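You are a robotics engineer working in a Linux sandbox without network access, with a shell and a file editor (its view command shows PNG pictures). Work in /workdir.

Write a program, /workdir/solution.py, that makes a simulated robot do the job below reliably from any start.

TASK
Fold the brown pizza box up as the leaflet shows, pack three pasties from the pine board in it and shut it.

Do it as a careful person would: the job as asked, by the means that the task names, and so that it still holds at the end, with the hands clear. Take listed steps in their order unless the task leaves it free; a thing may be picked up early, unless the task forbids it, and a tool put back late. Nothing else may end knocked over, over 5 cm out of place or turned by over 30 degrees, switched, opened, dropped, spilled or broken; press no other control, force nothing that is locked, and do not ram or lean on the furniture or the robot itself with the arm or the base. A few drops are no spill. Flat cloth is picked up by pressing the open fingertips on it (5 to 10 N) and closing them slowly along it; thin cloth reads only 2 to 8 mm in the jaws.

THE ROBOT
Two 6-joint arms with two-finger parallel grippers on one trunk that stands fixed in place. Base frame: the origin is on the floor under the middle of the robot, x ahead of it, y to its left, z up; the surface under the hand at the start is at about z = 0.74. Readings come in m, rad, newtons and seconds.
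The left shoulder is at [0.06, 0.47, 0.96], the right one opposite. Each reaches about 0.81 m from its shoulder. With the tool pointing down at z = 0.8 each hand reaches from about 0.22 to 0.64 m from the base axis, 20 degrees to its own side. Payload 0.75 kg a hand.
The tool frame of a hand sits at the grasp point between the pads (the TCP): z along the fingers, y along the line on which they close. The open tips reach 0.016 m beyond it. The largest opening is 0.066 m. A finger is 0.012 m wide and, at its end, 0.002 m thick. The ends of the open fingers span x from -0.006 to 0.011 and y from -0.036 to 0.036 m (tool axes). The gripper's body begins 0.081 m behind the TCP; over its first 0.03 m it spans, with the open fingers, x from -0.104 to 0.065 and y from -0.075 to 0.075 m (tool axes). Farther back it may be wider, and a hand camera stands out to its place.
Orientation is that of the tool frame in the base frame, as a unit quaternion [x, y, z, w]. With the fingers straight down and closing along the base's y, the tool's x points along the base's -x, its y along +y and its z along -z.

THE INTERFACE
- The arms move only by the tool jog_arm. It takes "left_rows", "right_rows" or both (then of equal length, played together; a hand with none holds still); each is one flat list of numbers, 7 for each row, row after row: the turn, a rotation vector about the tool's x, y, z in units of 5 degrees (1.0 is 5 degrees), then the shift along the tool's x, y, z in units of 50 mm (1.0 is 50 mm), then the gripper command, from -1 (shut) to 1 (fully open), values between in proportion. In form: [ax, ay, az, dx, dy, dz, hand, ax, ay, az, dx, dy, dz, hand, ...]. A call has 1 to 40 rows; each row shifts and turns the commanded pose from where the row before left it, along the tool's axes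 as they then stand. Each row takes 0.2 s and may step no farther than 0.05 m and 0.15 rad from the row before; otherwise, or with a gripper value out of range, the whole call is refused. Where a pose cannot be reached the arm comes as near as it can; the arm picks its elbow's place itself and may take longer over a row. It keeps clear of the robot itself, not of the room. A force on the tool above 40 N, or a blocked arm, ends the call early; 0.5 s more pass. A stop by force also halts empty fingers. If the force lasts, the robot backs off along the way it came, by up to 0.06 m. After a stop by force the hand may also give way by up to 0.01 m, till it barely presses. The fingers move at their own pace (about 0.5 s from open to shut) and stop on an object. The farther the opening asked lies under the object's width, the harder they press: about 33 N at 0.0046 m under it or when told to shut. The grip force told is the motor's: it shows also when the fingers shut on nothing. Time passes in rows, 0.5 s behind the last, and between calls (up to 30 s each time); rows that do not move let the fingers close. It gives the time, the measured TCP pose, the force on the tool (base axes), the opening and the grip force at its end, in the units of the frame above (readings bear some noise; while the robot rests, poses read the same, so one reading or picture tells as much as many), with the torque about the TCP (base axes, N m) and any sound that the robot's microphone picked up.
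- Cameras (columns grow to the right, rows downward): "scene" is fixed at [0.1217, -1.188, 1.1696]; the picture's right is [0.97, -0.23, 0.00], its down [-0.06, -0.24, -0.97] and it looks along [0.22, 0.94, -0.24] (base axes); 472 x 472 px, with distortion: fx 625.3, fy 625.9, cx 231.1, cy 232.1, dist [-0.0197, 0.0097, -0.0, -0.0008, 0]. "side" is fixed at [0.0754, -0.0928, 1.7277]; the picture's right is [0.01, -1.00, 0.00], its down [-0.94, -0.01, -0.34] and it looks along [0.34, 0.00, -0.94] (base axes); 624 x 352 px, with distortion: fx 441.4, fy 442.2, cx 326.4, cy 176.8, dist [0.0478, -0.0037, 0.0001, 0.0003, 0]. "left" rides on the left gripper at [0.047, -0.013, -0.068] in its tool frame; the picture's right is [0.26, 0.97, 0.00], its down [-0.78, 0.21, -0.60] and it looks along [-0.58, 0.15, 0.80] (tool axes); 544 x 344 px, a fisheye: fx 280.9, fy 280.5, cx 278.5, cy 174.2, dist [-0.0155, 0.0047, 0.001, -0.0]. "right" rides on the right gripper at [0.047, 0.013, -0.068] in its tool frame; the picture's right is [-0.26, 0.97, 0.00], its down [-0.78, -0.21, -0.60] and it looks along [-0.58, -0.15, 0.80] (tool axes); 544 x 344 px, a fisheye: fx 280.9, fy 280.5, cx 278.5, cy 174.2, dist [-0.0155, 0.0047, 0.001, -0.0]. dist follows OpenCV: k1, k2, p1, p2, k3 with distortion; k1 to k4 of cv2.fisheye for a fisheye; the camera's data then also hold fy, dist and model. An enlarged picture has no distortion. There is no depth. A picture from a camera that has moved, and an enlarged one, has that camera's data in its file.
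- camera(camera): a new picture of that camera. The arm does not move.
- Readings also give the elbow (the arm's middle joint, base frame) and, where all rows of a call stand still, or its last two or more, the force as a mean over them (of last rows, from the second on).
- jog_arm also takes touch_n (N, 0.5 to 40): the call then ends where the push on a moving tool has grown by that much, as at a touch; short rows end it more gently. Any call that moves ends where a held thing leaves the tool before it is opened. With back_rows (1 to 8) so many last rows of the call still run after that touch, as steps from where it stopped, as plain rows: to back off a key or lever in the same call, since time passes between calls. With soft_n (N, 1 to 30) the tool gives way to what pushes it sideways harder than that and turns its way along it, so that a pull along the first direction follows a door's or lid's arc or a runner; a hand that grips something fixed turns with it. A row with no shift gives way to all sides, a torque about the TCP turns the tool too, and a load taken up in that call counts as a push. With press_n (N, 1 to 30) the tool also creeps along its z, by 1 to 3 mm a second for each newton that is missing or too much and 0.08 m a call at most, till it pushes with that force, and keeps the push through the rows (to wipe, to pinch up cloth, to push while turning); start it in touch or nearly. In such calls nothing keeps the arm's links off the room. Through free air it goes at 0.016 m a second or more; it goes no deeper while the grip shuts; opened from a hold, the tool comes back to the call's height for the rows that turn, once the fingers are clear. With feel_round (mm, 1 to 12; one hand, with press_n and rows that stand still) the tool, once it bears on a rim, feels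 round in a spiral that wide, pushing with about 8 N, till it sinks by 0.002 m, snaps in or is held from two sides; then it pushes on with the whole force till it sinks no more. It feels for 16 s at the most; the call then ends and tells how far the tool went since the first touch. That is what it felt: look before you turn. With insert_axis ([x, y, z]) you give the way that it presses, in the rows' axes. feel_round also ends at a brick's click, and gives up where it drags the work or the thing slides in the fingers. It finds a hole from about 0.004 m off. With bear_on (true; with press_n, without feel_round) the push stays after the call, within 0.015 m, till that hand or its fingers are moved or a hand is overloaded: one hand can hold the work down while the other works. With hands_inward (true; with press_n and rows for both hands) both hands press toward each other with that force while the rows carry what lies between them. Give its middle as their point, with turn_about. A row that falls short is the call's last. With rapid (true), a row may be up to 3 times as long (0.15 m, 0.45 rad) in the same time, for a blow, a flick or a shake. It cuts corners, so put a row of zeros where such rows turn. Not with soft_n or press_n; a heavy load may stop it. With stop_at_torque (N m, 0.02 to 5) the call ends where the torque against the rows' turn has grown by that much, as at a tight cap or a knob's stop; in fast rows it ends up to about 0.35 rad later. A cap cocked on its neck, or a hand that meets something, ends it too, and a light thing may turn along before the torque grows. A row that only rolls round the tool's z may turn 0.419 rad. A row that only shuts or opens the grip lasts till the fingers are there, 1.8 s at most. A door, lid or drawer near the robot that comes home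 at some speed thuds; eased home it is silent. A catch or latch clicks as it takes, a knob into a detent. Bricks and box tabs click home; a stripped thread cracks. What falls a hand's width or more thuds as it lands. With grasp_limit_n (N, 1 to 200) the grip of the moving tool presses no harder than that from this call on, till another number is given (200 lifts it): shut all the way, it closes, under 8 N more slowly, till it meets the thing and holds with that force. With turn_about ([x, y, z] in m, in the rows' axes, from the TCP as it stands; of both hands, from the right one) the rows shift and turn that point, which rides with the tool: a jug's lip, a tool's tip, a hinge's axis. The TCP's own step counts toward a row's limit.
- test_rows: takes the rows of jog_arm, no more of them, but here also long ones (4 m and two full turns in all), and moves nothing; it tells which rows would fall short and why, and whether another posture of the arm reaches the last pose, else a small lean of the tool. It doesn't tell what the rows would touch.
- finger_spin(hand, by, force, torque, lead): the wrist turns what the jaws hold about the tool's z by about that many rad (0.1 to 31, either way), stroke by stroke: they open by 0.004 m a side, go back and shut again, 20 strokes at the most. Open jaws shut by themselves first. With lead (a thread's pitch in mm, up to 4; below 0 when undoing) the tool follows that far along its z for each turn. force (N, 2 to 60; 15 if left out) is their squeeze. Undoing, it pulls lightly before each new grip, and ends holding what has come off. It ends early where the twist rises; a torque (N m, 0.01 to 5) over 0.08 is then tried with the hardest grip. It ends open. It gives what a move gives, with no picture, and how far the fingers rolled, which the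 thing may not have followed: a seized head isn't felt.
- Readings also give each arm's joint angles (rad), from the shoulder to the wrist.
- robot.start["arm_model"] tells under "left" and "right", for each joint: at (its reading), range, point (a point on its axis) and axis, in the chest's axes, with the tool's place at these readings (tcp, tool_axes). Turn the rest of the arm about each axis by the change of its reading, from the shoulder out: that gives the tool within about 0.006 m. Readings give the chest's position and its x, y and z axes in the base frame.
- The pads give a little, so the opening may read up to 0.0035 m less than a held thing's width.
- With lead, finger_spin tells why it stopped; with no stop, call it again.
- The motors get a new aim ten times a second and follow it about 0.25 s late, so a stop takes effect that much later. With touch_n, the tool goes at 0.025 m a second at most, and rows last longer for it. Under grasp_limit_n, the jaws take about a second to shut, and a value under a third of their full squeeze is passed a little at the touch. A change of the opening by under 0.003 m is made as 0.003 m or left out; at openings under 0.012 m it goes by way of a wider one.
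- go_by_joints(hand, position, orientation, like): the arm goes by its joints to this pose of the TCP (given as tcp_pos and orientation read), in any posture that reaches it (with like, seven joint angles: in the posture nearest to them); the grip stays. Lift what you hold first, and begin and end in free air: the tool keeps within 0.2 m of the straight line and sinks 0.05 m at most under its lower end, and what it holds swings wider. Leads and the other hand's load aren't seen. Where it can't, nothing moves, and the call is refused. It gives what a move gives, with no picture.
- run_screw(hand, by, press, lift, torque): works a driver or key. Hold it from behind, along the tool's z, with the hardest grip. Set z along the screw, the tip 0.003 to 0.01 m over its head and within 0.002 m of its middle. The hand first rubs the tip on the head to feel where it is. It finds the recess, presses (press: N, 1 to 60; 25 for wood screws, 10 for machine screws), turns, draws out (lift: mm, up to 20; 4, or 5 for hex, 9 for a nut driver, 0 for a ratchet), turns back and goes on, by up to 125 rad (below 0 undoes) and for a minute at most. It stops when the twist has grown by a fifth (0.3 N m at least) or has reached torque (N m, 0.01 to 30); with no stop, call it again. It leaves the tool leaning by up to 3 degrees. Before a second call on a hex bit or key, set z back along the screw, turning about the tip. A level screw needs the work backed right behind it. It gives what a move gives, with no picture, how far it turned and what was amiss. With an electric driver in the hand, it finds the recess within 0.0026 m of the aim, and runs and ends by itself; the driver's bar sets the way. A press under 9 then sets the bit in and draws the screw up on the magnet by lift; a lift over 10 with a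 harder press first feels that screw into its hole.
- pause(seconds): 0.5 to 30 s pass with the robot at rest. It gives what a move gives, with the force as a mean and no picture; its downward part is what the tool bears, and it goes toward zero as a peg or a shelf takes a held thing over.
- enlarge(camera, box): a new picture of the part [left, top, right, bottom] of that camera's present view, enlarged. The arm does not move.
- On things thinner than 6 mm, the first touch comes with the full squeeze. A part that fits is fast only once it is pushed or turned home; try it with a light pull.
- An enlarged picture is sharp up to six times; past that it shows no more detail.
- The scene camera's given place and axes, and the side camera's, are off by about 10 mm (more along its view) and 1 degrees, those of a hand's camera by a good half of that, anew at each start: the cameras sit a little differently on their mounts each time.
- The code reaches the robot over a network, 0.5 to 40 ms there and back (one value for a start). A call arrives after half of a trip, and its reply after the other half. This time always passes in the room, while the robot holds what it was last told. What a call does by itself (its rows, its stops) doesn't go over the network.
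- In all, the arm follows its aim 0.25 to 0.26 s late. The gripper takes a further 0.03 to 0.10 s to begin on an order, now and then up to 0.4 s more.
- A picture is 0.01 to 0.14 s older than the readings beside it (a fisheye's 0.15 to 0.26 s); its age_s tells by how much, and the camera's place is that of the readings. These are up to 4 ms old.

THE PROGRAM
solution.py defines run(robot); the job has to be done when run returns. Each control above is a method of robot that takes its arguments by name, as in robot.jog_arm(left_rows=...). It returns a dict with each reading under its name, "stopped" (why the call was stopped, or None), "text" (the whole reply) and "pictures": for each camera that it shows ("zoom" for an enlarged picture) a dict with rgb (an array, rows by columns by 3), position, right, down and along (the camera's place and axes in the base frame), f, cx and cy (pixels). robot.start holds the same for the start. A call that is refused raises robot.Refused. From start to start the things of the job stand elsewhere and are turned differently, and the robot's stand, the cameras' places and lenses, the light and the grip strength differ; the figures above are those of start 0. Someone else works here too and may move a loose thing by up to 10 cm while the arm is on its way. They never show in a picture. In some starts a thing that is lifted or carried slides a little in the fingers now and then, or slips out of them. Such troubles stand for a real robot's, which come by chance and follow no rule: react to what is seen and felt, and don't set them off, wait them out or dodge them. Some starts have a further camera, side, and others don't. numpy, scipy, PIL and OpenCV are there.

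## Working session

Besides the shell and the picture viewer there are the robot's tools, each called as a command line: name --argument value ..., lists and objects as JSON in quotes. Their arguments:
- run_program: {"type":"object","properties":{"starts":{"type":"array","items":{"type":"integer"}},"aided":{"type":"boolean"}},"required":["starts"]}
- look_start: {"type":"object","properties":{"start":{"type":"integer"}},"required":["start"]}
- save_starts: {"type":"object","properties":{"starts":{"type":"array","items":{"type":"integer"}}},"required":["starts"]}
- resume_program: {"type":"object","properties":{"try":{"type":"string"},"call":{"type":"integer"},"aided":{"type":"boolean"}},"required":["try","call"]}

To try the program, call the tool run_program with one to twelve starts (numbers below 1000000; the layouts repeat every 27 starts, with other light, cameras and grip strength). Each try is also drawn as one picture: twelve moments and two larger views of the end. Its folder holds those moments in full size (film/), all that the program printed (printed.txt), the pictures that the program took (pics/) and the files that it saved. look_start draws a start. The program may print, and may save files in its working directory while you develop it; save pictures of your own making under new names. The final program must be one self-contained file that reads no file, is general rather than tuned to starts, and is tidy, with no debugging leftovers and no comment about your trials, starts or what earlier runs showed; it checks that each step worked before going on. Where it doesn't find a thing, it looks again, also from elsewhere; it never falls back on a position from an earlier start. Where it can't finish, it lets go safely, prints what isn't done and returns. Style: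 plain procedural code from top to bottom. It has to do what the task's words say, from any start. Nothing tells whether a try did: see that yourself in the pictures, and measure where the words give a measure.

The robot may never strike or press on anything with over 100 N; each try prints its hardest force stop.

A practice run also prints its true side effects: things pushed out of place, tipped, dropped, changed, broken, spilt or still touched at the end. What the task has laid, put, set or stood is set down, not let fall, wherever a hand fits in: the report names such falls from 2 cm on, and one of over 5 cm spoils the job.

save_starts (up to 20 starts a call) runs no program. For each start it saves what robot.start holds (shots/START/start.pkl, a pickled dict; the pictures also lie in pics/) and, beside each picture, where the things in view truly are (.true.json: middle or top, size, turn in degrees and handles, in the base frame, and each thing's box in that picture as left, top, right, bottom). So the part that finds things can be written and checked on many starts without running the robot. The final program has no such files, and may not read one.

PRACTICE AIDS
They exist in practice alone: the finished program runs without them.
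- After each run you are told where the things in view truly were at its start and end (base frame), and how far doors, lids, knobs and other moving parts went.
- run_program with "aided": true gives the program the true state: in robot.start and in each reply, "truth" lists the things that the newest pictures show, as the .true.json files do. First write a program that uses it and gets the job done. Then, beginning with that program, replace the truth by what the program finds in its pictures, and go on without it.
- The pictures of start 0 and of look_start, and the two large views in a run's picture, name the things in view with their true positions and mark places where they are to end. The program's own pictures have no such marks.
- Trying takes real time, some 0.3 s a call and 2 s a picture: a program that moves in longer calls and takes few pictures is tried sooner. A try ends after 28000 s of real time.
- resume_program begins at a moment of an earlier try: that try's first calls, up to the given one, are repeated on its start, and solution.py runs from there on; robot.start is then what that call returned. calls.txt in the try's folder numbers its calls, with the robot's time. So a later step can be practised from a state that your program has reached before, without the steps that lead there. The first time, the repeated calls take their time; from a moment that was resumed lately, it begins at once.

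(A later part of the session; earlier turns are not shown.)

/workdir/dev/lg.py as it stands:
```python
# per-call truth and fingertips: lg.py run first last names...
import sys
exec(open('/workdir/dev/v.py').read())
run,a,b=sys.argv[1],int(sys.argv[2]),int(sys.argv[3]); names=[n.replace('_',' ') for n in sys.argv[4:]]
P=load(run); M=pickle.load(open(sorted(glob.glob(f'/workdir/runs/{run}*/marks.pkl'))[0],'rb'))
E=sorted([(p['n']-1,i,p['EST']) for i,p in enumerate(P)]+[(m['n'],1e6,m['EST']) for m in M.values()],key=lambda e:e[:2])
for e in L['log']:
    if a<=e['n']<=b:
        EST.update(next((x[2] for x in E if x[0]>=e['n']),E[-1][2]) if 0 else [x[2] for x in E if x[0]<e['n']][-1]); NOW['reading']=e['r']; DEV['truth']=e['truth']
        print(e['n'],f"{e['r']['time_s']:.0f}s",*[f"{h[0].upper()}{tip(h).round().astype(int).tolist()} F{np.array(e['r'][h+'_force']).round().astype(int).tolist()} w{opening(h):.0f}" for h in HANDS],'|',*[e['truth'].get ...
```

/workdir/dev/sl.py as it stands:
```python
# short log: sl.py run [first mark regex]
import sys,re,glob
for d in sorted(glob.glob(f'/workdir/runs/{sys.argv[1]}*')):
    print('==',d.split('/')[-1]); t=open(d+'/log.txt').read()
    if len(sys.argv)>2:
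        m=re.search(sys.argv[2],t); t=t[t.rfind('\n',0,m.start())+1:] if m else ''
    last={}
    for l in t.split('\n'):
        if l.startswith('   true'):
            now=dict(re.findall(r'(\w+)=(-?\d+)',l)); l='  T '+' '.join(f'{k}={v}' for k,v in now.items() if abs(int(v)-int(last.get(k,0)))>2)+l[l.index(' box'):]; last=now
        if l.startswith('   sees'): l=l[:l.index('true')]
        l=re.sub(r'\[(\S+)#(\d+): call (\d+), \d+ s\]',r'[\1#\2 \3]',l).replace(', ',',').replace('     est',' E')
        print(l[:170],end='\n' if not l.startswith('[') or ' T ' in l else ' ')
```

run_program --starts '[10,11,13,14,15,16,17,18]' --aided true

```text
start 10: the program ran to its end; ended at 665 s after 334 calls; force stops 0; side effects: none; picture: runs/067_start10/film.png
truly, at the start (base frame, m): brown pizza box middle [0.374, -0.042, 0.741], turned -24.0 degrees; pasty middle [0.289, -0.34, 0.764], turned -81.0 degrees; brown pizza box inside top [0.375, -0.04, 0.743], turned -24.0 degrees; pasty middle [0.449, -0.333, 0.764], turned -84.0 degrees; pasty middle [0.369, -0.336, 0.764], turned -92.0 degrees; brown pizza box left side middle [0.268, 0.005, 0.741], turned to 0.0 degrees (shut 90.0, open 0.0); brown pizza box left front ear middle [0.219, -0.107, 0.741], turned to -0.0 degrees (shut 90.0, open 0.0); brown pizza box front wall middle [0.325, -0.152, 0.741], turned to -0.0 degrees (shut 90.0, open 0.0); brown pizza box wall top middle [0.314, -0.177, 0.741], turned to -0.0 degrees (shut 90.0, open 0.0); pine board middle [0.369, -0.336, 0.746], turned -87.0 degrees; brown pizza box inner wall middle [0.303, -0.202, 0.741], turned to 0.0 degrees (shut 90.0, open 0.0); brown pizza box left back ear middle [0.317, 0.115, 0.741], turned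 to 0.0 degrees (shut 90.0, open 0.0); brown pizza box back wall middle [0.423, 0.069, 0.741], turned to -0.0 degrees (shut 90.0, open 0.0); brown pizza box right side middle [0.48, -0.089, 0.741], turned to 0.0 degrees (shut 90.0, open 0.0); brown pizza box right front ear middle [0.43, -0.201, 0.741], turned to -0.0 degrees (shut 90.0, open 0.0); brown pizza box right back ear middle [0.528, 0.021, 0.741], turned to 0.0 degrees (shut 90.0, open 0.0)
truly, at the end (base frame, m): brown pizza box middle [0.377, -0.06, 0.741], turned -1.0 degrees; pasty middle [0.345, -0.081, 0.755], turned -91.0 degrees; brown pizza box inside top [0.377, -0.058, 0.743], turned -1.0 degrees; pasty middle [0.413, -0.088, 0.755], turned -91.0 degrees; pasty middle [0.378, -0.001, 0.755], turned 179.0 degrees; brown pizza box wall top middle [0.375, -0.153, 0.79], turned to 89.0 degrees (shut 90.0, open 0.0); brown pizza box lid flap middle [0.376, -0.145, 0.769], turned to 86.7 degrees (shut 90.0, open 0.0); brown pizza box front wall middle [0.375, -0.156, 0.766], turned to 89.4 degrees (shut 90.0, open 0.0); brown pizza box inner wall middle [0.375, -0.149, 0.766], turned to 90.2 degrees (shut 90.0, open 0.0); brown pizza box left front ear middle [0.313, -0.152, 0.766], turned to 89.6 degrees (shut 90.0, open 0.0); brown pizza box right front ear middle [0.438, -0.154, 0.766], turned to 89.6 degrees (shut 90.0, open 0.0); brown pizza box lid middle [0.377, -0.052, 0.789], turned to 92.9 degrees (shut 90.0, open 0.0); brown pizza box left lid wing middle [0.292, -0.054, 0.77], turned to 95.4 degrees (shut 90.0, open 0.0); brown pizza box left side middle [0.285, -0.058, 0.766], turned to 89.2 degrees (shut 90.0, open 0.0); brown pizza box right lid wing middle [0.462, -0.057, 0.77],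 turned to 95.5 degrees (shut 90.0, open 0.0); pine board middle [0.369, -0.336, 0.746], turned -87.0 degrees
truly, parts that move: brown pizza box left side turns from 90 (shut) to 0 (open) degrees: 0 at the start, 0 to 146.9 on the way, 89.2 at the end; brown pizza box left front ear turns from 90 (shut) to 0 (open) degrees: -0 at the start, -28.3 to 151.9 on the way, 89.6 at the end; brown pizza box front wall turns from 90 (shut) to 0 (open) degrees: -0 at the start, -0 to 90.5 on the way, 89.4 at the end; brown pizza box wall top turns from 90 (shut) to 0 (open) degrees: -0 at the start, -0 to 97.4 on the way, 89 at the end; brown pizza box inner wall turns from 90 (shut) to 0 (open) degrees: 0 at the start, 0 to 111.8 on the way, 90.2 at the end; brown pizza box left back ear turns from 90 (shut) to 0 (open) degrees: 0 at the start, -28.6 to 168.2 on the way, 89.4 at the end; brown pizza box back wall turns from 90 (shut) to 0 (open) degrees: -0 at the start, -0.1 to 90.5 on the way, 87.4 at the end; brown pizza box right side turns from 90 (shut) to 0 (open) degrees: 0 at the start, 0 to 140.9 on the way, 89.2 at the end
The box is folded, packed and shut.
[end: call 334, 664 s]
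   true fr=89 ri=89 in=90 ba=87 li=93 fl=87 ne=89 nfe=90 nbe=89 nw=95 fa=89 ffe=90 fbe=89 fw=96 box 377,-60,-1 est 379.6,-59.1,-0.6

start 11: the program ran to its end; ended at 730 s after 390 calls; force stops 0; side effects: none; picture: runs/067_start11/film.png
truly, at the start (base frame, m): brown pizza box middle [0.412, -0.026, 0.741], turned 37.0 degrees; pasty middle [0.296, -0.314, 0.764], turned -89.0 degrees; brown pizza box inside top [0.411, -0.025, 0.743], turned 37.0 degrees; pasty middle [0.376, -0.321, 0.764], turned -100.0 degrees; pasty middle [0.456, -0.328, 0.764], turned -92.0 degrees; brown pizza box left back ear middle [0.247, 0.0, 0.741], turned to 0.0 degrees (shut 90.0, open 0.0); brown pizza box left side middle [0.32, -0.096, 0.741], turned to 0.0 degrees (shut 90.0, open 0.0); brown pizza box back wall middle [0.339, 0.07, 0.741], turned to -0.0 degrees (shut 90.0, open 0.0); brown pizza box left lid wing middle [0.182, 0.1, 0.741], turned to 0.0 degrees (shut 90.0, open 0.0); pine board middle [0.376, -0.321, 0.746], turned -95.0 degrees; brown pizza box left front ear middle [0.394, -0.193, 0.741], turned to -0.0 degrees (shut 90.0, open 0.0); brown pizza box lid middle [0.269, 0.162, 0.741], turned to 0.0 degrees (shut 90.0, open 0.0); brown pizza box front wall middle [0.485, -0.122, 0.741], turned to -0.0 degrees (shut 90.0, open 0.0); brown pizza box right back ear middle [0.431, 0.14, 0.741], turned to 0.0 degrees (shut 90.0, open 0.0); brown pizza box right side middle [0.504, 0.044, 0.741], turned to 0.0 degrees (shut 90.0, open 0.0); brown pizza box wall top middle [0.502, -0.144, 0.741], turned to -0.0 degrees (shut 90.0, open 0.0)
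truly, at the end (base frame, m): brown pizza box middle [0.373, -0.047, 0.741], turned 2.0 degrees; pasty middle [0.34, -0.074, 0.755], turned -88.0 degrees; brown pizza box inside top [0.373, -0.045, 0.743], turned 2.0 degrees; pasty middle [0.406, -0.084, 0.755], turned -89.0 degrees; pasty middle [0.389, -0.012, 0.755], turned 179.0 degrees; brown pizza box wall top middle [0.376, -0.14, 0.79], turned to 89.8 degrees (shut 90.0, open 0.0); brown pizza box lid flap middle [0.376, -0.132, 0.771], turned to 87.2 degrees (shut 90.0, open 0.0); brown pizza box front wall middle [0.376, -0.143, 0.766], turned to 89.4 degrees (shut 90.0, open 0.0); brown pizza box inner wall middle [0.376, -0.136, 0.766], turned to 89.3 degrees (shut 90.0, open 0.0); brown pizza box left front ear middle [0.314, -0.142, 0.766], turned to 89.6 degrees (shut 90.0, open 0.0); brown pizza box right front ear middle [0.439, -0.138, 0.766], turned to 89.6 degrees (shut 90.0, open 0.0); brown pizza box lid middle [0.373, -0.039, 0.79], turned to 92.4 degrees (shut 90.0, open 0.0); brown pizza box left lid wing middle [0.288, -0.045, 0.771], turned to 94.9 degrees (shut 90.0, open 0.0); brown pizza box left side middle [0.282, -0.049, 0.766], turned to 89.2 degrees (shut 90.0, open 0.0); pine board middle [0.374, -0.321, 0.746], turned -95.0 degrees; brown pizza box right lid wing middle [0.459, -0.04, 0.771], turned to 95.2 degrees (shut 90.0, open 0.0)
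truly, parts that move: brown pizza box left back ear turns from 90 (shut) to 0 (open) degrees: 0 at the start, -27.9 to 168.7 on the way, 89.4 at the end; brown pizza box left side turns from 90 (shut) to 0 (open) degrees: 0 at the start, 0 to 146.6 on the way, 89.2 at the end; brown pizza box back wall turns from 90 (shut) to 0 (open) degrees: -0 at the start, -0 to 90.5 on the way, 87.4 at the end; brown pizza box left lid wing turns from 90 (shut) to 0 (open) degrees: 0 at the start, 0 to 172 on the way, 94.9 at the end; brown pizza box left front ear turns from 90 (shut) to 0 (open) degrees: -0 at the start, -27.9 to 155 on the way, 89.6 at the end; brown pizza box lid turns from 90 (shut) to 0 (open) degrees: 0 at the start, -2.2 to 92.4 on the way, 92.4 at the end; brown pizza box front wall turns from 90 (shut) to 0 (open) degrees: -0 at the start, -0 to 90.5 on the way, 89.4 at the end; brown pizza box right back ear turns from 90 (shut) to 0 (open) degrees: 0 at the start, -18.5 to 167.8 on the way, 89.4 at the end
The box is folded, packed and shut.
[end: call 390, 730 s]
   true fr=89 ri=90 in=89 ba=87 li=92 fl=87 ne=89 nfe=90 nbe=89 nw=95 fa=89 ffe=90 fbe=89 fw=95 box 373,-47,2 est 376.6,-47.0,1.6

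start 13: the program ran to its end; ended at 659 s after 331 calls; force stops 0; side effects: none; picture: runs/067_start13/film.png
truly, at the start (base frame, m): brown pizza box middle [0.432, 0.007, 0.741], turned 26.0 degrees; pasty middle [0.331, -0.316, 0.764], turned -90.0 degrees; brown pizza box inside top [0.431, 0.008, 0.743], turned 26.0 degrees; pasty middle [0.411, -0.309, 0.764], turned -82.0 degrees; pasty middle [0.251, -0.323, 0.764], turned -79.0 degrees; pine board middle [0.331, -0.316, 0.746], turned -85.0 degrees; brown pizza box left front ear middle [0.382, -0.154, 0.741], turned to -0.0 degrees (shut 90.0, open 0.0); brown pizza box left back ear middle [0.276, 0.064, 0.741], turned to 0.0 degrees (shut 90.0, open 0.0); brown pizza box left side middle [0.328, -0.044, 0.741], turned to 0.0 degrees (shut 90.0, open 0.0); brown pizza box back wall middle [0.379, 0.115, 0.741], turned to -0.0 degrees (shut 90.0, open 0.0); brown pizza box inner wall middle [0.509, -0.151, 0.741], turned to 0.0 degrees (shut 90.0, open 0.0); brown pizza box wall top middle [0.497, -0.127, 0.741], turned to -0.0 degrees (shut 90.0, open 0.0); brown pizza box left lid wing middle [0.232, 0.176, 0.741], turned to 0.0 degrees (shut 90.0, open 0.0); brown pizza box right back ear middle [0.483, 0.165, 0.741], turned to 0.0 degrees (shut 90.0, open 0.0); brown pizza box lid middle [0.329, 0.219, 0.741], turned to 0.0 degrees (shut 90.0, open 0.0); brown pizza box right side middle [0.536, 0.057, 0.741], turned to 0.0 degrees (shut 90.0, open 0.0)
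truly, at the end (base frame, m): brown pizza box middle [0.379, -0.063, 0.741], turned -1.0 degrees; pasty middle [0.346, -0.089, 0.755], turned -92.0 degrees; brown pizza box inside top [0.379, -0.061, 0.743], turned -1.0 degrees; pasty middle [0.411, -0.091, 0.755], turned -92.0 degrees; pasty middle [0.375, -0.002, 0.755], turned 179.0 degrees; brown pizza box wall top middle [0.377, -0.156, 0.79], turned to 89.8 degrees (shut 90.0, open 0.0); brown pizza box front wall middle [0.377, -0.159, 0.766], turned to 89.4 degrees (shut 90.0, open 0.0); brown pizza box inner wall middle [0.377, -0.152, 0.766], turned to 89.4 degrees (shut 90.0, open 0.0); brown pizza box lid flap middle [0.377, -0.148, 0.764], turned to 85.4 degrees (shut 90.0, open 0.0); brown pizza box left front ear middle [0.315, -0.155, 0.766], turned to 89.6 degrees (shut 90.0, open 0.0); brown pizza box right front ear middle [0.44, -0.157, 0.766], turned to 89.6 degrees (shut 90.0, open 0.0); brown pizza box lid middle [0.379, -0.056, 0.786], turned to 94.3 degrees (shut 90.0, open 0.0); brown pizza box left lid wing middle [0.294, -0.056, 0.768], turned to 95.8 degrees (shut 90.0, open 0.0); brown pizza box left side middle [0.288, -0.061, 0.766], turned to 89.5 degrees (shut 90.0, open 0.0); pine board middle [0.329, -0.316, 0.746], turned -85.0 degrees; brown pizza box right lid wing middle [0.465, -0.06, 0.768], turned to 95.7 degrees (shut 90.0, open 0.0)
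truly, parts that move: brown pizza box left front ear turns from 90 (shut) to 0 (open) degrees: -0 at the start, -27.9 to 153.1 on the way, 89.6 at the end; brown pizza box left back ear turns from 90 (shut) to 0 (open) degrees: 0 at the start, -27.9 to 169.3 on the way, 89.5 at the end; brown pizza box left side turns from 90 (shut) to 0 (open) degrees: 0 at the start, 0 to 146.6 on the way, 89.5 at the end; brown pizza box back wall turns from 90 (shut) to 0 (open) degrees: -0 at the start, -0.2 to 90.5 on the way, 87.5 at the end; brown pizza box inner wall turns from 90 (shut) to 0 (open) degrees: 0 at the start, 0 to 108.5 on the way, 89.4 at the end; brown pizza box wall top turns from 90 (shut) to 0 (open) degrees: -0 at the start, -0 to 97 on the way, 89.8 at the end; brown pizza box left lid wing turns from 90 (shut) to 0 (open) degrees: 0 at the start, 0 to 172 on the way, 95.8 at the end; brown pizza box right back ear turns from 90 (shut) to 0 (open) degrees: 0 at the start, -14.3 to 170.2 on the way, 89.5 at the end
The box is folded, packed and shut.
[end: call 331, 659 s]
   true fr=89 ri=90 in=89 ba=88 li=94 fl=85 ne=90 nfe=90 nbe=90 nw=96 fa=90 ffe=90 fbe=90 fw=96 box 379,-63,-1 est 376.8,-60.8,-1.2

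start 14: the program ran to its end; ended at 727 s after 367 calls; force stops 0; side effects: none; picture: runs/067_start14/film.png
truly, at the start (base frame, m): brown pizza box middle [0.333, -0.034, 0.741], turned 9.0 degrees; pasty middle [0.434, -0.317, 0.764], turned -95.0 degrees; brown pizza box inside top [0.333, -0.032, 0.743], turned 9.0 degrees; pasty middle [0.514, -0.316, 0.764], turned -87.0 degrees; pasty middle [0.354, -0.317, 0.764], turned -84.0 degrees; brown pizza box back wall middle [0.315, 0.085, 0.741], turned to -0.0 degrees (shut 90.0, open 0.0); brown pizza box right side middle [0.448, -0.016, 0.741], turned to 0.0 degrees (shut 90.0, open 0.0); brown pizza box right back ear middle [0.429, 0.103, 0.741], turned to 0.0 degrees (shut 90.0, open 0.0); pine board middle [0.434, -0.317, 0.746], turned -90.0 degrees; brown pizza box left side middle [0.219, -0.052, 0.741], turned to 0.0 degrees (shut 90.0, open 0.0); brown pizza box left back ear middle [0.201, 0.067, 0.741], turned to 0.0 degrees (shut 90.0, open 0.0); brown pizza box front wall middle [0.352, -0.153, 0.741], turned to -0.0 degrees (shut 90.0, open 0.0); brown pizza box lid middle [0.297, 0.2, 0.741], turned to 0.0 degrees (shut 90.0, open 0.0); brown pizza box right front ear middle [0.466, -0.137, 0.741], turned to -0.0 degrees (shut 90.0, open 0.0); brown pizza box wall top middle [0.356, -0.18, 0.741], turned to -0.0 degrees (shut 90.0, open 0.0); brown pizza box right lid wing middle [0.401, 0.219, 0.741], turned to 0.0 degrees (shut 90.0, open 0.0)
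truly, at the end (base frame, m): brown pizza box middle [0.378, -0.06, 0.741], turned -3.0 degrees; pasty middle [0.345, -0.084, 0.755], turned -93.0 degrees; brown pizza box inside top [0.378, -0.058, 0.743], turned -3.0 degrees; pasty middle [0.41, -0.089, 0.755], turned -93.0 degrees; pasty middle [0.383, -0.002, 0.755], turned 178.0 degrees; brown pizza box wall top middle [0.373, -0.153, 0.79], turned to 89.9 degrees (shut 90.0, open 0.0); brown pizza box front wall middle [0.373, -0.156, 0.766], turned to 89.4 degrees (shut 90.0, open 0.0); brown pizza box lid flap middle [0.374, -0.145, 0.768], turned to 86.6 degrees (shut 90.0, open 0.0); brown pizza box inner wall middle [0.373, -0.149, 0.766], turned to 89.2 degrees (shut 90.0, open 0.0); brown pizza box left front ear middle [0.311, -0.15, 0.766], turned to 89.6 degrees (shut 90.0, open 0.0); brown pizza box right front ear middle [0.436, -0.156, 0.766], turned to 89.6 degrees (shut 90.0, open 0.0); brown pizza box lid middle [0.378, -0.053, 0.789], turned to 93.0 degrees (shut 90.0, open 0.0); brown pizza box left lid wing middle [0.293, -0.052, 0.77], turned to 96.1 degrees (shut 90.0, open 0.0); brown pizza box left side middle [0.286, -0.055, 0.766], turned to 89.3 degrees (shut 90.0, open 0.0); brown pizza box right lid wing middle [0.463, -0.06, 0.77], turned to 95.4 degrees (shut 90.0, open 0.0); brown pizza box right side middle [0.469, -0.064, 0.766], turned to 89.3 degrees (shut 90.0, open 0.0)
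truly, parts that move: brown pizza box back wall turns from 90 (shut) to 0 (open) degrees: -0 at the start, -0.2 to 90.5 on the way, 87.4 at the end; brown pizza box right side turns from 90 (shut) to 0 (open) degrees: 0 at the start, 0 to 142.2 on the way, 89.3 at the end; brown pizza box right back ear turns from 90 (shut) to 0 (open) degrees: 0 at the start, -17.1 to 164.6 on the way, 89.4 at the end; brown pizza box left side turns from 90 (shut) to 0 (open) degrees: 0 at the start, 0 to 146.6 on the way, 89.3 at the end; brown pizza box left back ear turns from 90 (shut) to 0 (open) degrees: 0 at the start, -27.9 to 168.6 on the way, 89.4 at the end; brown pizza box front wall turns from 90 (shut) to 0 (open) degrees: -0 at the start, -0 to 90.5 on the way, 89.4 at the end; brown pizza box lid turns from 90 (shut) to 0 (open) degrees: 0 at the start, -9.5 to 93 on the way, 93 at the end; brown pizza box right front ear turns from 90 (shut) to 0 (open) degrees: -0 at the start, -17.1 to 162.3 on the way, 89.6 at the end
The box is folded, packed and shut.
[end: call 367, 727 s]
   true fr=89 ri=90 in=89 ba=87 li=93 fl=87 ne=89 nfe=90 nbe=89 nw=96 fa=89 ffe=90 fbe=89 fw=95 box 378,-60,-3 est 378.9,-60.8,-1.9

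start 15: the program ran to its end; ended at 666 s after 338 calls; force stops 0; side effects: none; picture: runs/067_start15/film.png
truly, at the start (base frame, m): brown pizza box middle [0.402, -0.012, 0.741], turned 30.0 degrees; pasty middle [0.457, -0.312, 0.764], turned -74.0 degrees; brown pizza box inside top [0.401, -0.01, 0.743], turned 30.0 degrees; pasty middle [0.301, -0.349, 0.764], turned -71.0 degrees; pasty middle [0.379, -0.331, 0.764], turned -82.0 degrees; pine board middle [0.379, -0.331, 0.746], turned -77.0 degrees; brown pizza box left back ear middle [0.242, 0.035, 0.741], turned to 0.0 degrees (shut 90.0, open 0.0); brown pizza box left side middle [0.302, -0.069, 0.741], turned to 0.0 degrees (shut 90.0, open 0.0); brown pizza box back wall middle [0.342, 0.093, 0.741], turned to -0.0 degrees (shut 90.0, open 0.0); brown pizza box left front ear middle [0.363, -0.176, 0.741], turned to -0.0 degrees (shut 90.0, open 0.0); brown pizza box left lid wing middle [0.191, 0.143, 0.741], turned to 0.0 degrees (shut 90.0, open 0.0); brown pizza box lid middle [0.285, 0.193, 0.741], turned to 0.0 degrees (shut 90.0, open 0.0); brown pizza box inner wall middle [0.489, -0.164, 0.741], turned to 0.0 degrees (shut 90.0, open 0.0); brown pizza box front wall middle [0.462, -0.117, 0.741], turned to -0.0 degrees (shut 90.0, open 0.0); brown pizza box wall top middle [0.476, -0.141, 0.741], turned to -0.0 degrees (shut 90.0, open 0.0); brown pizza box right back ear middle [0.442, 0.15, 0.741], turned to 0.0 degrees (shut 90.0, open 0.0)
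truly, at the end (base frame, m): brown pizza box middle [0.374, -0.053, 0.741], turned 0.0 degrees; pasty middle [0.339, -0.077, 0.755], turned -91.0 degrees; brown pizza box inside top [0.374, -0.051, 0.743], turned 0.0 degrees; pasty middle [0.404, -0.079, 0.755], turned -92.0 degrees; pasty middle [0.372, 0.005, 0.755], turned 178.0 degrees; brown pizza box wall top middle [0.373, -0.146, 0.79], turned to 89.3 degrees (shut 90.0, open 0.0); brown pizza box front wall middle [0.373, -0.149, 0.766], turned to 89.4 degrees (shut 90.0, open 0.0); brown pizza box lid flap middle [0.373, -0.138, 0.768], turned to 86.6 degrees (shut 90.0, open 0.0); brown pizza box inner wall middle [0.373, -0.142, 0.766], turned to 89.9 degrees (shut 90.0, open 0.0); brown pizza box left front ear middle [0.311, -0.146, 0.766], turned to 89.6 degrees (shut 90.0, open 0.0); brown pizza box right front ear middle [0.436, -0.146, 0.766], turned to 89.6 degrees (shut 90.0, open 0.0); brown pizza box lid middle [0.374, -0.046, 0.789], turned to 93.0 degrees (shut 90.0, open 0.0); brown pizza box left lid wing middle [0.289, -0.048, 0.77], turned to 95.7 degrees (shut 90.0, open 0.0); brown pizza box left side middle [0.282, -0.052, 0.766], turned to 89.3 degrees (shut 90.0, open 0.0); brown pizza box right lid wing middle [0.46, -0.049, 0.77], turned to 95.0 degrees (shut 90.0, open 0.0); brown pizza box right side middle [0.466, -0.053, 0.766], turned to 89.3 degrees (shut 90.0, open 0.0)
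truly, parts that move: brown pizza box left back ear turns from 90 (shut) to 0 (open) degrees: 0 at the start, -29 to 165.4 on the way, 89.4 at the end; brown pizza box left side turns from 90 (shut) to 0 (open) degrees: 0 at the start, 0 to 147 on the way, 89.3 at the end; brown pizza box back wall turns from 90 (shut) to 0 (open) degrees: -0 at the start, -0.4 to 90.5 on the way, 87.4 at the end; brown pizza box left front ear turns from 90 (shut) to 0 (open) degrees: -0 at the start, -27.9 to 156.9 on the way, 89.6 at the end; brown pizza box left lid wing turns from 90 (shut) to 0 (open) degrees: 0 at the start, -0.2 to 172 on the way, 95.7 at the end; brown pizza box lid turns from 90 (shut) to 0 (open) degrees: 0 at the start, -4.1 to 93 on the way, 93 at the end; brown pizza box inner wall turns from 90 (shut) to 0 (open) degrees: 0 at the start, -0.2 to 111.9 on the way, 89.9 at the end; brown pizza box front wall turns from 90 (shut) to 0 (open) degrees: -0 at the start, -0 to 90.5 on the way, 89.4 at the end
The box is folded, packed and shut.
[end: call 338, 666 s]
   true fr=89 ri=89 in=90 ba=87 li=93 fl=87 ne=89 nfe=90 nbe=89 nw=96 fa=89 ffe=90 fbe=89 fw=95 box 374,-53,0 est 375.9,-59.3,-1.3

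start 16: the program ran to its end; ended at 625 s after 317 calls; force stops 0; side effects: none; picture: runs/067_start16/film.png
truly, at the start (base frame, m): brown pizza box middle [0.376, 0.008, 0.741], turned -22.0 degrees; pasty middle [0.373, -0.308, 0.764], turned -85.0 degrees; brown pizza box inside top [0.377, 0.01, 0.743], turned -22.0 degrees; pasty middle [0.533, -0.311, 0.764], turned -88.0 degrees; pasty middle [0.453, -0.31, 0.764], turned -96.0 degrees; pine board middle [0.453, -0.31, 0.746], turned -91.0 degrees; brown pizza box left side middle [0.269, 0.052, 0.741], turned to 0.0 degrees (shut 90.0, open 0.0); brown pizza box inner wall middle [0.31, -0.154, 0.741], turned to 0.0 degrees (shut 90.0, open 0.0); brown pizza box left front ear middle [0.223, -0.062, 0.741], turned to -0.0 degrees (shut 90.0, open 0.0); brown pizza box front wall middle [0.331, -0.104, 0.741], turned to -0.0 degrees (shut 90.0, open 0.0); brown pizza box wall top middle [0.32, -0.129, 0.741], turned to -0.0 degrees (shut 90.0, open 0.0); brown pizza box left back ear middle [0.314, 0.163, 0.741], turned to 0.0 degrees (shut 90.0, open 0.0); brown pizza box right front ear middle [0.437, -0.149, 0.741], turned to -0.0 degrees (shut 90.0, open 0.0); brown pizza box back wall middle [0.421, 0.12, 0.741], turned to -0.0 degrees (shut 90.0, open 0.0); brown pizza box right side middle [0.483, -0.035, 0.741], turned to 0.0 degrees (shut 90.0, open 0.0); brown pizza box right back ear middle [0.528, 0.076, 0.741], turned to 0.0 degrees (shut 90.0, open 0.0)
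truly, at the end (base frame, m): brown pizza box middle [0.377, -0.054, 0.741], turned -1.0 degrees; pasty middle [0.345, -0.078, 0.755], turned -91.0 degrees; brown pizza box inside top [0.377, -0.052, 0.743], turned -1.0 degrees; pasty middle [0.412, -0.079, 0.755], turned -91.0 degrees; pasty middle [0.378, 0.004, 0.755], turned 180.0 degrees; brown pizza box wall top middle [0.376, -0.147, 0.79], turned to 88.9 degrees (shut 90.0, open 0.0); brown pizza box front wall middle [0.375, -0.15, 0.766], turned to 89.4 degrees (shut 90.0, open 0.0); brown pizza box inner wall middle [0.376, -0.143, 0.766], turned to 90.3 degrees (shut 90.0, open 0.0); brown pizza box lid flap middle [0.376, -0.139, 0.765], turned to 85.8 degrees (shut 90.0, open 0.0); brown pizza box left front ear middle [0.313, -0.146, 0.766], turned to 89.6 degrees (shut 90.0, open 0.0); brown pizza box right front ear middle [0.438, -0.148, 0.766], turned to 89.6 degrees (shut 90.0, open 0.0); brown pizza box lid middle [0.377, -0.047, 0.787], turned to 93.9 degrees (shut 90.0, open 0.0); brown pizza box left lid wing middle [0.292, -0.048, 0.768], turned to 95.2 degrees (shut 90.0, open 0.0); brown pizza box left side middle [0.285, -0.052, 0.766], turned to 89.5 degrees (shut 90.0, open 0.0); brown pizza box right lid wing middle [0.462, -0.051, 0.768], turned to 95.6 degrees (shut 90.0, open 0.0); brown pizza box right side middle [0.469, -0.055, 0.766], turned to 89.5 degrees (shut 90.0, open 0.0)
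truly, parts that move: brown pizza box left side turns from 90 (shut) to 0 (open) degrees: 0 at the start, 0 to 146.2 on the way, 89.5 at the end; brown pizza box inner wall turns from 90 (shut) to 0 (open) degrees: 0 at the start, 0 to 112.2 on the way, 90.3 at the end; brown pizza box left front ear turns from 90 (shut) to 0 (open) degrees: -0 at the start, -26.6 to 154.5 on the way, 89.6 at the end; brown pizza box front wall turns from 90 (shut) to 0 (open) degrees: -0 at the start, -0 to 90.5 on the way, 89.4 at the end; brown pizza box wall top turns from 90 (shut) to 0 (open) degrees: -0 at the start, -0.2 to 97.5 on the way, 88.9 at the end; brown pizza box left back ear turns from 90 (shut) to 0 (open) degrees: 0 at the start, -27.9 to 169.5 on the way, 89.5 at the end; brown pizza box right front ear turns from 90 (shut) to 0 (open) degrees: -0 at the start, -11.7 to 166.5 on the way, 89.6 at the end; brown pizza box back wall turns from 90 (shut) to 0 (open) degrees: -0 at the start, -0 to 90.5 on the way, 87.5 at the end
The box is folded, packed and shut.
[end: call 317, 625 s]
   true fr=89 ri=89 in=90 ba=88 li=94 fl=86 ne=90 nfe=90 nbe=90 nw=95 fa=90 ffe=90 fbe=90 fw=96 box 377,-54,-1 est 377.8,-52.7,-1.0

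start 17: the program ran to its end; ended at 657 s after 329 calls; force stops 0; side effects: none; picture: runs/067_start17/film.png
truly, at the start (base frame, m): brown pizza box middle [0.398, 0.023, 0.741], turned 18.0 degrees; pasty middle [0.471, -0.305, 0.764], turned -99.0 degrees; brown pizza box inside top [0.397, 0.024, 0.743], turned 18.0 degrees; pasty middle [0.551, -0.311, 0.764], turned -91.0 degrees; pasty middle [0.391, -0.299, 0.764], turned -88.0 degrees; pine board middle [0.471, -0.305, 0.746], turned -94.0 degrees; brown pizza box left side middle [0.287, -0.012, 0.741], turned to 0.0 degrees (shut 90.0, open 0.0); brown pizza box left back ear middle [0.251, 0.102, 0.741], turned to 0.0 degrees (shut 90.0, open 0.0); brown pizza box left front ear middle [0.325, -0.129, 0.741], turned to -0.0 degrees (shut 90.0, open 0.0); brown pizza box back wall middle [0.361, 0.138, 0.741], turned to -0.0 degrees (shut 90.0, open 0.0); brown pizza box front wall middle [0.434, -0.093, 0.741], turned to -0.0 degrees (shut 90.0, open 0.0); brown pizza box inner wall middle [0.451, -0.144, 0.741], turned to 0.0 degrees (shut 90.0, open 0.0); brown pizza box wall top middle [0.442, -0.119, 0.741], turned to -0.0 degrees (shut 90.0, open 0.0); brown pizza box left lid wing middle [0.224, 0.219, 0.741], turned to 0.0 degrees (shut 90.0, open 0.0); brown pizza box right side middle [0.508, 0.058, 0.741], turned to 0.0 degrees (shut 90.0, open 0.0); brown pizza box lid middle [0.326, 0.248, 0.741], turned to 0.0 degrees (shut 90.0, open 0.0)
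truly, at the end (base frame, m): brown pizza box middle [0.371, -0.061, 0.741], turned -1.0 degrees; pasty middle [0.338, -0.086, 0.755], turned -91.0 degrees; brown pizza box inside top [0.372, -0.059, 0.743], turned -1.0 degrees; pasty middle [0.403, -0.087, 0.755], turned -91.0 degrees; pasty middle [0.368, -0.001, 0.755], turned 179.0 degrees; brown pizza box wall top middle [0.37, -0.154, 0.79], turned to 89.4 degrees (shut 90.0, open 0.0); brown pizza box front wall middle [0.37, -0.158, 0.766], turned to 89.4 degrees (shut 90.0, open 0.0); brown pizza box lid flap middle [0.37, -0.146, 0.768], turned to 86.8 degrees (shut 90.0, open 0.0); brown pizza box inner wall middle [0.37, -0.15, 0.766], turned to 89.7 degrees (shut 90.0, open 0.0); brown pizza box left front ear middle [0.307, -0.153, 0.766], turned to 89.6 degrees (shut 90.0, open 0.0); brown pizza box right front ear middle [0.432, -0.155, 0.766], turned to 89.6 degrees (shut 90.0, open 0.0); brown pizza box lid middle [0.372, -0.054, 0.789], turned to 92.9 degrees (shut 90.0, open 0.0); brown pizza box left lid wing middle [0.287, -0.055, 0.77], turned to 95.9 degrees (shut 90.0, open 0.0); brown pizza box left side middle [0.28, -0.059, 0.766], turned to 89.3 degrees (shut 90.0, open 0.0); brown pizza box right lid wing middle [0.457, -0.059, 0.77], turned to 95.4 degrees (shut 90.0, open 0.0); brown pizza box right side middle [0.463, -0.063, 0.766], turned to 89.3 degrees (shut 90.0, open 0.0)
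truly, parts that move: brown pizza box left side turns from 90 (shut) to 0 (open) degrees: 0 at the start, 0 to 145.7 on the way, 89.3 at the end; brown pizza box left back ear turns from 90 (shut) to 0 (open) degrees: 0 at the start, -26.6 to 167.8 on the way, 89.4 at the end; brown pizza box left front ear turns from 90 (shut) to 0 (open) degrees: -0 at the start, -25.2 to 157 on the way, 89.6 at the end; brown pizza box back wall turns from 90 (shut) to 0 (open) degrees: -0 at the start, -0.5 to 90.5 on the way, 87.5 at the end; brown pizza box front wall turns from 90 (shut) to 0 (open) degrees: -0 at the start, -0 to 90.5 on the way, 89.4 at the end; brown pizza box inner wall turns from 90 (shut) to 0 (open) degrees: 0 at the start, -0.2 to 109.1 on the way, 89.7 at the end; brown pizza box wall top turns from 90 (shut) to 0 (open) degrees: -0 at the start, -0.3 to 97.9 on the way, 89.4 at the end; brown pizza box left lid wing turns from 90 (shut) to 0 (open) degrees: 0 at the start, 0 to 172 on the way, 95.9 at the end
The box is folded, packed and shut.
[end: call 329, 658 s]
   true fr=89 ri=89 in=90 ba=88 li=93 fl=87 ne=89 nfe=90 nbe=89 nw=96 fa=89 ffe=90 fbe=89 fw=95 box 371,-61,-1 est 376.8,-62.0,-0.9

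start 18: the program ran to its end; ended at 676 s after 350 calls; force stops 0; side effects: none; picture: runs/067_start18/film.png
truly, at the start (base frame, m): brown pizza box middle [0.384, -0.023, 0.741], turned -29.0 degrees; pasty middle [0.395, -0.308, 0.764], turned -79.0 degrees; brown pizza box inside top [0.384, -0.022, 0.743], turned -29.0 degrees; pasty middle [0.475, -0.301, 0.764], turned -90.0 degrees; pasty middle [0.554, -0.295, 0.764], turned -82.0 degrees; brown pizza box left side middle [0.283, 0.033, 0.741], turned to 0.0 degrees (shut 90.0, open 0.0); brown pizza box back wall middle [0.443, 0.082, 0.741], turned to -0.0 degrees (shut 90.0, open 0.0); brown pizza box left back ear middle [0.342, 0.138, 0.741], turned to 0.0 degrees (shut 90.0, open 0.0); pine board middle [0.475, -0.301, 0.746], turned -85.0 degrees; brown pizza box front wall middle [0.324, -0.129, 0.741], turned to -0.0 degrees (shut 90.0, open 0.0); brown pizza box left front ear middle [0.223, -0.073, 0.741], turned to -0.0 degrees (shut 90.0, open 0.0); brown pizza box right side middle [0.484, -0.08, 0.741], turned to 0.0 degrees (shut 90.0, open 0.0); brown pizza box right front ear middle [0.424, -0.186, 0.741], turned to -0.0 degrees (shut 90.0, open 0.0); brown pizza box wall top middle [0.311, -0.152, 0.741], turned to -0.0 degrees (shut 90.0, open 0.0); brown pizza box right back ear middle [0.543, 0.025, 0.741], turned to 0.0 degrees (shut 90.0, open 0.0); brown pizza box inner wall middle [0.298, -0.176, 0.741], turned to 0.0 degrees (shut 90.0, open 0.0)
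truly, at the end (base frame, m): brown pizza box middle [0.38, -0.046, 0.741], turned 0.0 degrees; pasty middle [0.345, -0.073, 0.755], turned -91.0 degrees; brown pizza box inside top [0.38, -0.044, 0.743], turned 0.0 degrees; pasty middle [0.411, -0.071, 0.755], turned -92.0 degrees; pasty middle [0.379, 0.008, 0.755], turned 179.0 degrees; brown pizza box wall top middle [0.38, -0.139, 0.79], turned to 88.1 degrees (shut 90.0, open 0.0); brown pizza box lid flap middle [0.38, -0.131, 0.771], turned to 87.4 degrees (shut 90.0, open 0.0); brown pizza box front wall middle [0.38, -0.142, 0.766], turned to 89.4 degrees (shut 90.0, open 0.0); brown pizza box inner wall middle [0.38, -0.135, 0.766], turned to 91.1 degrees (shut 90.0, open 0.0); brown pizza box left front ear middle [0.318, -0.139, 0.766], turned to 89.6 degrees (shut 90.0, open 0.0); brown pizza box right front ear middle [0.443, -0.139, 0.766], turned to 89.6 degrees (shut 90.0, open 0.0); brown pizza box lid middle [0.38, -0.038, 0.79], turned to 92.2 degrees (shut 90.0, open 0.0); brown pizza box left lid wing middle [0.295, -0.042, 0.771], turned to 95.6 degrees (shut 90.0, open 0.0); brown pizza box left side middle [0.289, -0.045, 0.766], turned to 89.1 degrees (shut 90.0, open 0.0); brown pizza box right lid wing middle [0.466, -0.042, 0.771], turned to 95.4 degrees (shut 90.0, open 0.0); brown pizza box right side middle [0.472, -0.046, 0.766], turned to 89.1 degrees (shut 90.0, open 0.0)
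truly, parts that move: brown pizza box left side turns from 90 (shut) to 0 (open) degrees: 0 at the start, 0 to 143.7 on the way, 89.1 at the end; brown pizza box back wall turns from 90 (shut) to 0 (open) degrees: -0 at the start, -0.5 to 90.5 on the way, 87.4 at the end; brown pizza box left back ear turns from 90 (shut) to 0 (open) degrees: 0 at the start, -21 to 166.2 on the way, 89.4 at the end; brown pizza box front wall turns from 90 (shut) to 0 (open) degrees: -0 at the start, -0 to 90.5 on the way, 89.4 at the end; brown pizza box left front ear turns from 90 (shut) to 0 (open) degrees: -0 at the start, -21 to 152.8 on the way, 89.6 at the end; brown pizza box right side turns from 90 (shut) to 0 (open) degrees: 0 at the start, 0 to 140.7 on the way, 89.1 at the end; brown pizza box right front ear turns from 90 (shut) to 0 (open) degrees: -0 at the start, -12.9 to 162.6 on the way, 89.6 at the end; brown pizza box wall top turns from 90 (shut) to 0 (open) degrees: -0 at the start, -0 to 97.2 on the way, 88.1 at the end
The box is folded, packed and shut.
[end: call 350, 676 s]
   true fr=89 ri=88 in=91 ba=87 li=92 fl=87 ne=89 nfe=90 nbe=89 nw=96 fa=89 ffe=90 fbe=89 fw=95 box 380,-46,0 est 379.1,-46.4,-0.0
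```

```bash
cd /workdir; python dev/an.py 067
```

```text
== 067_start10 repeats {'carry_pasty': 4}
   carry_pasty#24  243 stopped in row 2 (right hand): the held thing left the tool; the commanded pose is now the measured o
   carry_pasty#24 carry_pasty: stopped in row 2 (right hand): the held thing left the tool; the commanded pose is now the measured one
   carry_pasty#26  286 stopped in row 5 (right hand): the held thing left the tool; the commanded pose is now the measured o
   carry_pasty#26 carry_pasty: stopped in row 5 (right hand): the held thing left the tool; the commanded pose is now the measured one
   max err 4 at squeeze_wing1#21; ['ne=87 nfe=82 nbe=88 fa=84 ffe=87 fbe=87'] fr=89 ri=89 in=90 ba=87 li=93 fl=87 ne=89 
== 067_start11 repeats {'carry_pasty': 5}
   carry_pasty#26  295 stopped in row 9 (right hand): the held thing left the tool; the commanded pose is now the measured o
   carry_pasty#26 carry_pasty: stopped in row 9 (right hand): the held thing left the tool; the commanded pose is now the measured one
   carry_pasty#27  323 stopped in row 6 (right hand): the held thing left the tool; the commanded pose is now the measured o
   carry_pasty#27 carry_pasty: stopped in row 6 (right hand): the held thing left the tool; the commanded pose is now the measured one
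   max err 5 at squeeze_wing1#21; ['ne=87 nfe=83 nbe=89 fa=85 ffe=84 fbe=88'] fr=89 ri=90 in=89 ba=87 li=92 fl=87 ne=89 
== 067_start13 repeats {}
   lock_front#13  157 stopped in row 8 (right hand): the held thing left the tool; the commanded pose is now the measured o
   max err 6 at carry_pasty#26; ['ne=87 nfe=82 nbe=89 fa=84 ffe=86 fbe=88'] fr=89 ri=90 in=89 ba=88 li=94 fl=85 ne=90 
== 067_start14 repeats {'squeeze_wing-1': 3}
   squeeze_wing-1#20 squeeze_wing: the near wing is not in the jaws
   squeeze_wing-1#21 squeeze_wing: the near wing is not in the jaws
   max err 4 at squeeze_wing-1#20; ['ne=87 nfe=83 nbe=88 fa=84 ffe=84 fbe=84'] fr=89 ri=90 in=89 ba=87 li=93 fl=87 ne=89 
== 067_start15 repeats {'prise_wall1': 2}
   prise_wall1#5  88 stopped in row 6 (left hand): the held thing left the tool; the commanded pose is now the measured one
   lock_front#14  172 stopped in row 8 (right hand): the held thing left the tool; the commanded pose is now the measured o
   max err 8 at sweep_wall-19#3; ['ne=87 nfe=84 nbe=87 fa=83 ffe=84 fbe=89'] fr=89 ri=89 in=90 ba=87 li=93 fl=87 ne=89 
== 067_start16 repeats {}
   max err 6 at press_rim#14; ['ne=87 nfe=83 nbe=88 fa=83 ffe=87 fbe=88'] fr=89 ri=89 in=90 ba=88 li=94 fl=86 ne=90 
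== 067_start17 repeats {}
   lock_front#13  157 stopped in row 8 (right hand): the held thing left the tool; the commanded pose is now the measured o
   max err 7 at fold_back#15; ['ne=86 nfe=84 nbe=88 fa=84 ffe=88 fbe=88'] fr=89 ri=89 in=90 ba=88 li=93 fl=87 ne=89 
== 067_start18 repeats {}
   lock_front#13  156 stopped in row 8 (right hand): the held thing left the tool; the commanded pose is now the measured o
   max err 4 at roll_wing-1#18; ['ne=85 nfe=81 nbe=88 fa=83 ffe=86 fbe=88'] fr=89 ri=88 in=91 ba=87 li=92 fl=87 ne=89 
```

```bash
cd /workdir; cp -r src dev/src_067; python dev/sl.py 067_start14 'roll_wing-1' | head -22; python dev/lg.py 067_start14 208 250 near_wing back lid | cut -c1-150
```

```text
== 067_start14
[roll_wing-1#18 194]   T fr=89 ri=90 in=89 ba=36 li=-3 ne=89 nfe=90 nbe=88 nw=125 fa=89 ffe=90 fbe=84 box 402,16,-2 est 401.5,18.1,-2.1
 E 203  near wing=70 [(201,0),(107,3)]
[roll_wing1#19 203]   T fw=128 box 401,18,-2 est 402.1,19.4,-1.4
 E 212  far wing=68 [(195,2),(100,2)]
[squeeze_wing-1#20 212] squeeze_wing: the near wing is not in the jaws
  T nw=74 box 400,11,-9 est 401.3,15.2,-8.3
 E 224  near wing=78 [(199,1),(99,4),(187,1),(98,5)]
  T  box 399,16,-1 est 400.6,20.0,-0.7
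 E 232  [(201,1),(103,6)]
[squeeze_wing-1#21 232] squeeze_wing: the near wing is not in the jaws
  T nw=83 box 396,9,-7 est 398.6,12.9,-6.9
 E 244  near wing=82 [(215,1),(111,2),(204,1),(118,2)]
  T  box 400,18,-1 est 402.7,21.3,-0.8
 E 252  [(216,2),(111,5)]
[squeeze_wing-1#22 252]   T nw=172 box 402,21,-2 est 404.1,24.1,-1.0
 E 260  near wing=96 [(214,1),(116,2)]
[squeeze_wing1#23 260]   T fw=172 box 403,21,-1 est 404.6,24.2,-0.6
 E 268  far wing=97 [(213,1),(115,1)]
[bend_flap#24 268]   T fl=63 nw=97 fw=96 box 404,22,-2 est 406.1,26.0,-1.4
 E 277  flap=63 [(238,2),(113,1)]
[pack#25 277]   T  box 377,-58,-1 est 379.9,-55.0,-0.7
208 419s L[98, 285, 241] F[2, -1, -3] w30 R[0, 42, 3] F[-2, -3, 18] w0 | 125.3 36.7 -2.2 box 401,18,-2
209 420s L[98, 285, 242] F[2, 0, -3] w30 R[-1, 41, 113] F[1, 2, -3] w0 | 125.3 36.6 -2.2 box 401,18,-2
210 424s L[-51, 304, 297] F[6, -2, 1] w66 R[-15, -9, 202] F[7, 8, -1] w66 | 125.3 36.6 -2.2 box 401,18,-2
213 428s L[-131, 295, 153] F[0, 0, 3] w38 R[-1, 38, 24] F[1, 1, 2] w0 | 67.5 36.6 -2.2 box 401,18,-2
214 430s L[-126, 249, 122] F[1, 0, 3] w38 R[2, 43, 4] F[-6, -6, 29] w0 | 67.5 36.2 -2.4 box 402,19,-2
215 437s L[-63, 260, 112] F[-3, 6, 4] w2 R[7, 39, 4] F[-4, -6, 32] w0 | 133.2 40.4 -7.2 box 402,14,-9
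216 438s L[-65, 256, 113] F[-4, 2, 3] w18 R[7, 39, 4] F[-3, -4, 30] w0 | 102.8 36.7 -2.9 box 402,14,-9
217 440s L[-64, 296, 141] F[-1, 0, -5] w18 R[7, 40, 4] F[-2, -4, 30] w0 | 74.5 36.0 -2.9 box 402,15,-9
218 441s L[-64, 297, 141] F[0, -1, -4] w18 R[7, 40, 4] F[-2, -4, 30] w0 | 74.4 36.0 -2.9 box 402,15,-9
219 442s L[-64, 297, 142] F[0, 0, -4] w18 R[7, 46, 8] F[1, -1, 6] w16 | 74.4 35.7 -2.9 box 402,14,-9
220 443s L[-63, 297, 142] F[0, -1, -4] w18 R[0, 20, 44] F[7, 9, -4] w16 | 74.4 35.0 -2.9 box 400,11,-9
221 445s L[-63, 297, 142] F[0, -1, -5] w18 R[1, 20, 112] F[0, 1, -5] w16 | 74.4 35.0 -2.4 box 400,11,-9
222 448s L[-45, 305, 303] F[-4, 2, -3] w66 R[-13, -9, 198] F[3, 4, -3] w66 | 74.4 35.0 -2.4 box 400,11,-9
225 451s L[-44, 305, 304] F[-3, 2, -2] w66 R[-97, -40, 64] F[1, 1, 3] w44 | 74.4 35.0 -2.4 box 400,11,-9
226 454s L[-44, 305, 304] F[-2, 0, -1] w66 R[-97, -38, 21] F[0, 0, 2] w2 | 74.4 35.0 -2.4 box 400,11,-9
227 455s L[-44, 305, 304] F[-3, 1, -2] w66 R[-97, -38, 21] F[0, 0, 4] w2 | 74.4 35.0 -2.4 box 400,11,-9
228 457s L[-44, 305, 305] F[-2, 1, -2] w66 R[-93, -45, 21] F[2, 3, -2] w2 | 74.4 34.7 -2.4 box 399,16,-1
229 460s L[-44, 305, 305] F[-3, 1, -1] w66 R[-93, -47, 87] F[1, 1, -4] w30 | 74.4 34.7 -2.4 box 399,16,-1
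230 462s L[-49, 300, 303] F[4, -1, 2] w66 R[-16, -9, 201] F[-7, -9, -2] w66 | 74.4 34.7 -2.4 box 399,16,-1
233 466s L[-131, 299, 145] F[1, 1, 3] w37 R[-1, 40, 19] F[1, 1, 3] w0 | 74.4 34.7 -2.4 box 399,16,-1
234 468s L[-128, 253, 120] F[1, 1, 2] w37 R[0, 42, 5] F[0, 1, 30] w0 | 74.4 34.6 -2.4 box 399,17,-1
235 475s L[-66, 260, 110] F[-4, 3, 3] w3 R[4, 38, 5] F[-4, -4, 30] w0 | 148.5 41.4 -9.5 box 398,13,-7
236 476s L[-67, 259, 111] F[-5, 0, 2] w19 R[4, 38, 5] F[-2, -3, 29] w0 | 107.8 34.8 -3.2 box 398,13,-7
237 477s L[-64, 298, 137] F[0, 0, -4] w19 R[4, 38, 5] F[-2, -3, 28] w0 | 83.3 34.3 -3.2 box 398,13,-7
238 478s L[-64, 298, 138] F[-1, -1, -4] w19 R[5, 38, 5] F[-2, -4, 30] w0 | 83.3 34.3 -3.2 box 398,13,-7
239 480s L[-64, 298, 138] F[0, -1, -4] w19 R[4, 45, 9] F[-3, -4, 5] w16 | 83.3 34.0 -2.4 box 398,12,-7
240 481s L[-64, 298, 138] F[0, -1, -4] w19 R[-2, 20, 46] F[6, 8, -3] w16 | 83.2 33.4 -2.4 box 396,9,-7
241 482s L[-63, 298, 138] F[0, 0, -4] w19 R[-1, 20, 115] F[1, 1, -4] w16 | 83.2 33.4 -2.1 box 396,9,-7
242 486s L[-44, 303, 306] F[-5, 1, -3] w66 R[-15, -9, 200] F[1, 0, -3] w66 | 83.2 33.4 -2.1 box 396,9,-7
245 488s L[-43, 303, 306] F[-4, 2, -3] w66 R[-101, -45, 63] F[1, 2, 2] w44 | 83.2 33.4 -2.1 box 396,9,-7
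246 492s L[-43, 303, 307] F[-3, 1, -2] w66 R[-100, -43, 20] F[-2, -4, 3] w2 | 83.2 33.4 -2.1 box 396,9,-7
247 493s L[-43, 303, 307] F[-4, 1, -1] w66 R[-99, -43, 20] F[-3, -4, 3] w2 | 83.2 33.4 -2.1 box 396,9,-8
248 494s L[-43, 303, 307] F[-3, 1, -2] w66 R[-91, -45, 22] F[-4, -5, 2] w2 | 83.2 33.4 -2.1 box 400,18,-1 tilt1 z2
249 497s L[-42, 303, 307] F[-3, 1, 0] w66 R[-91, -46, 87] F[0, 0, -4] w30 | 83.2 33.2 -2.1 box 400,18,-1
250 499s L[-46, 300, 301] F[1, 0, 0] w66 R[-15, -8, 200] F[-8, -9, -3] w66 | 83.2 33.2 -2.1 box 400,18,-1
```

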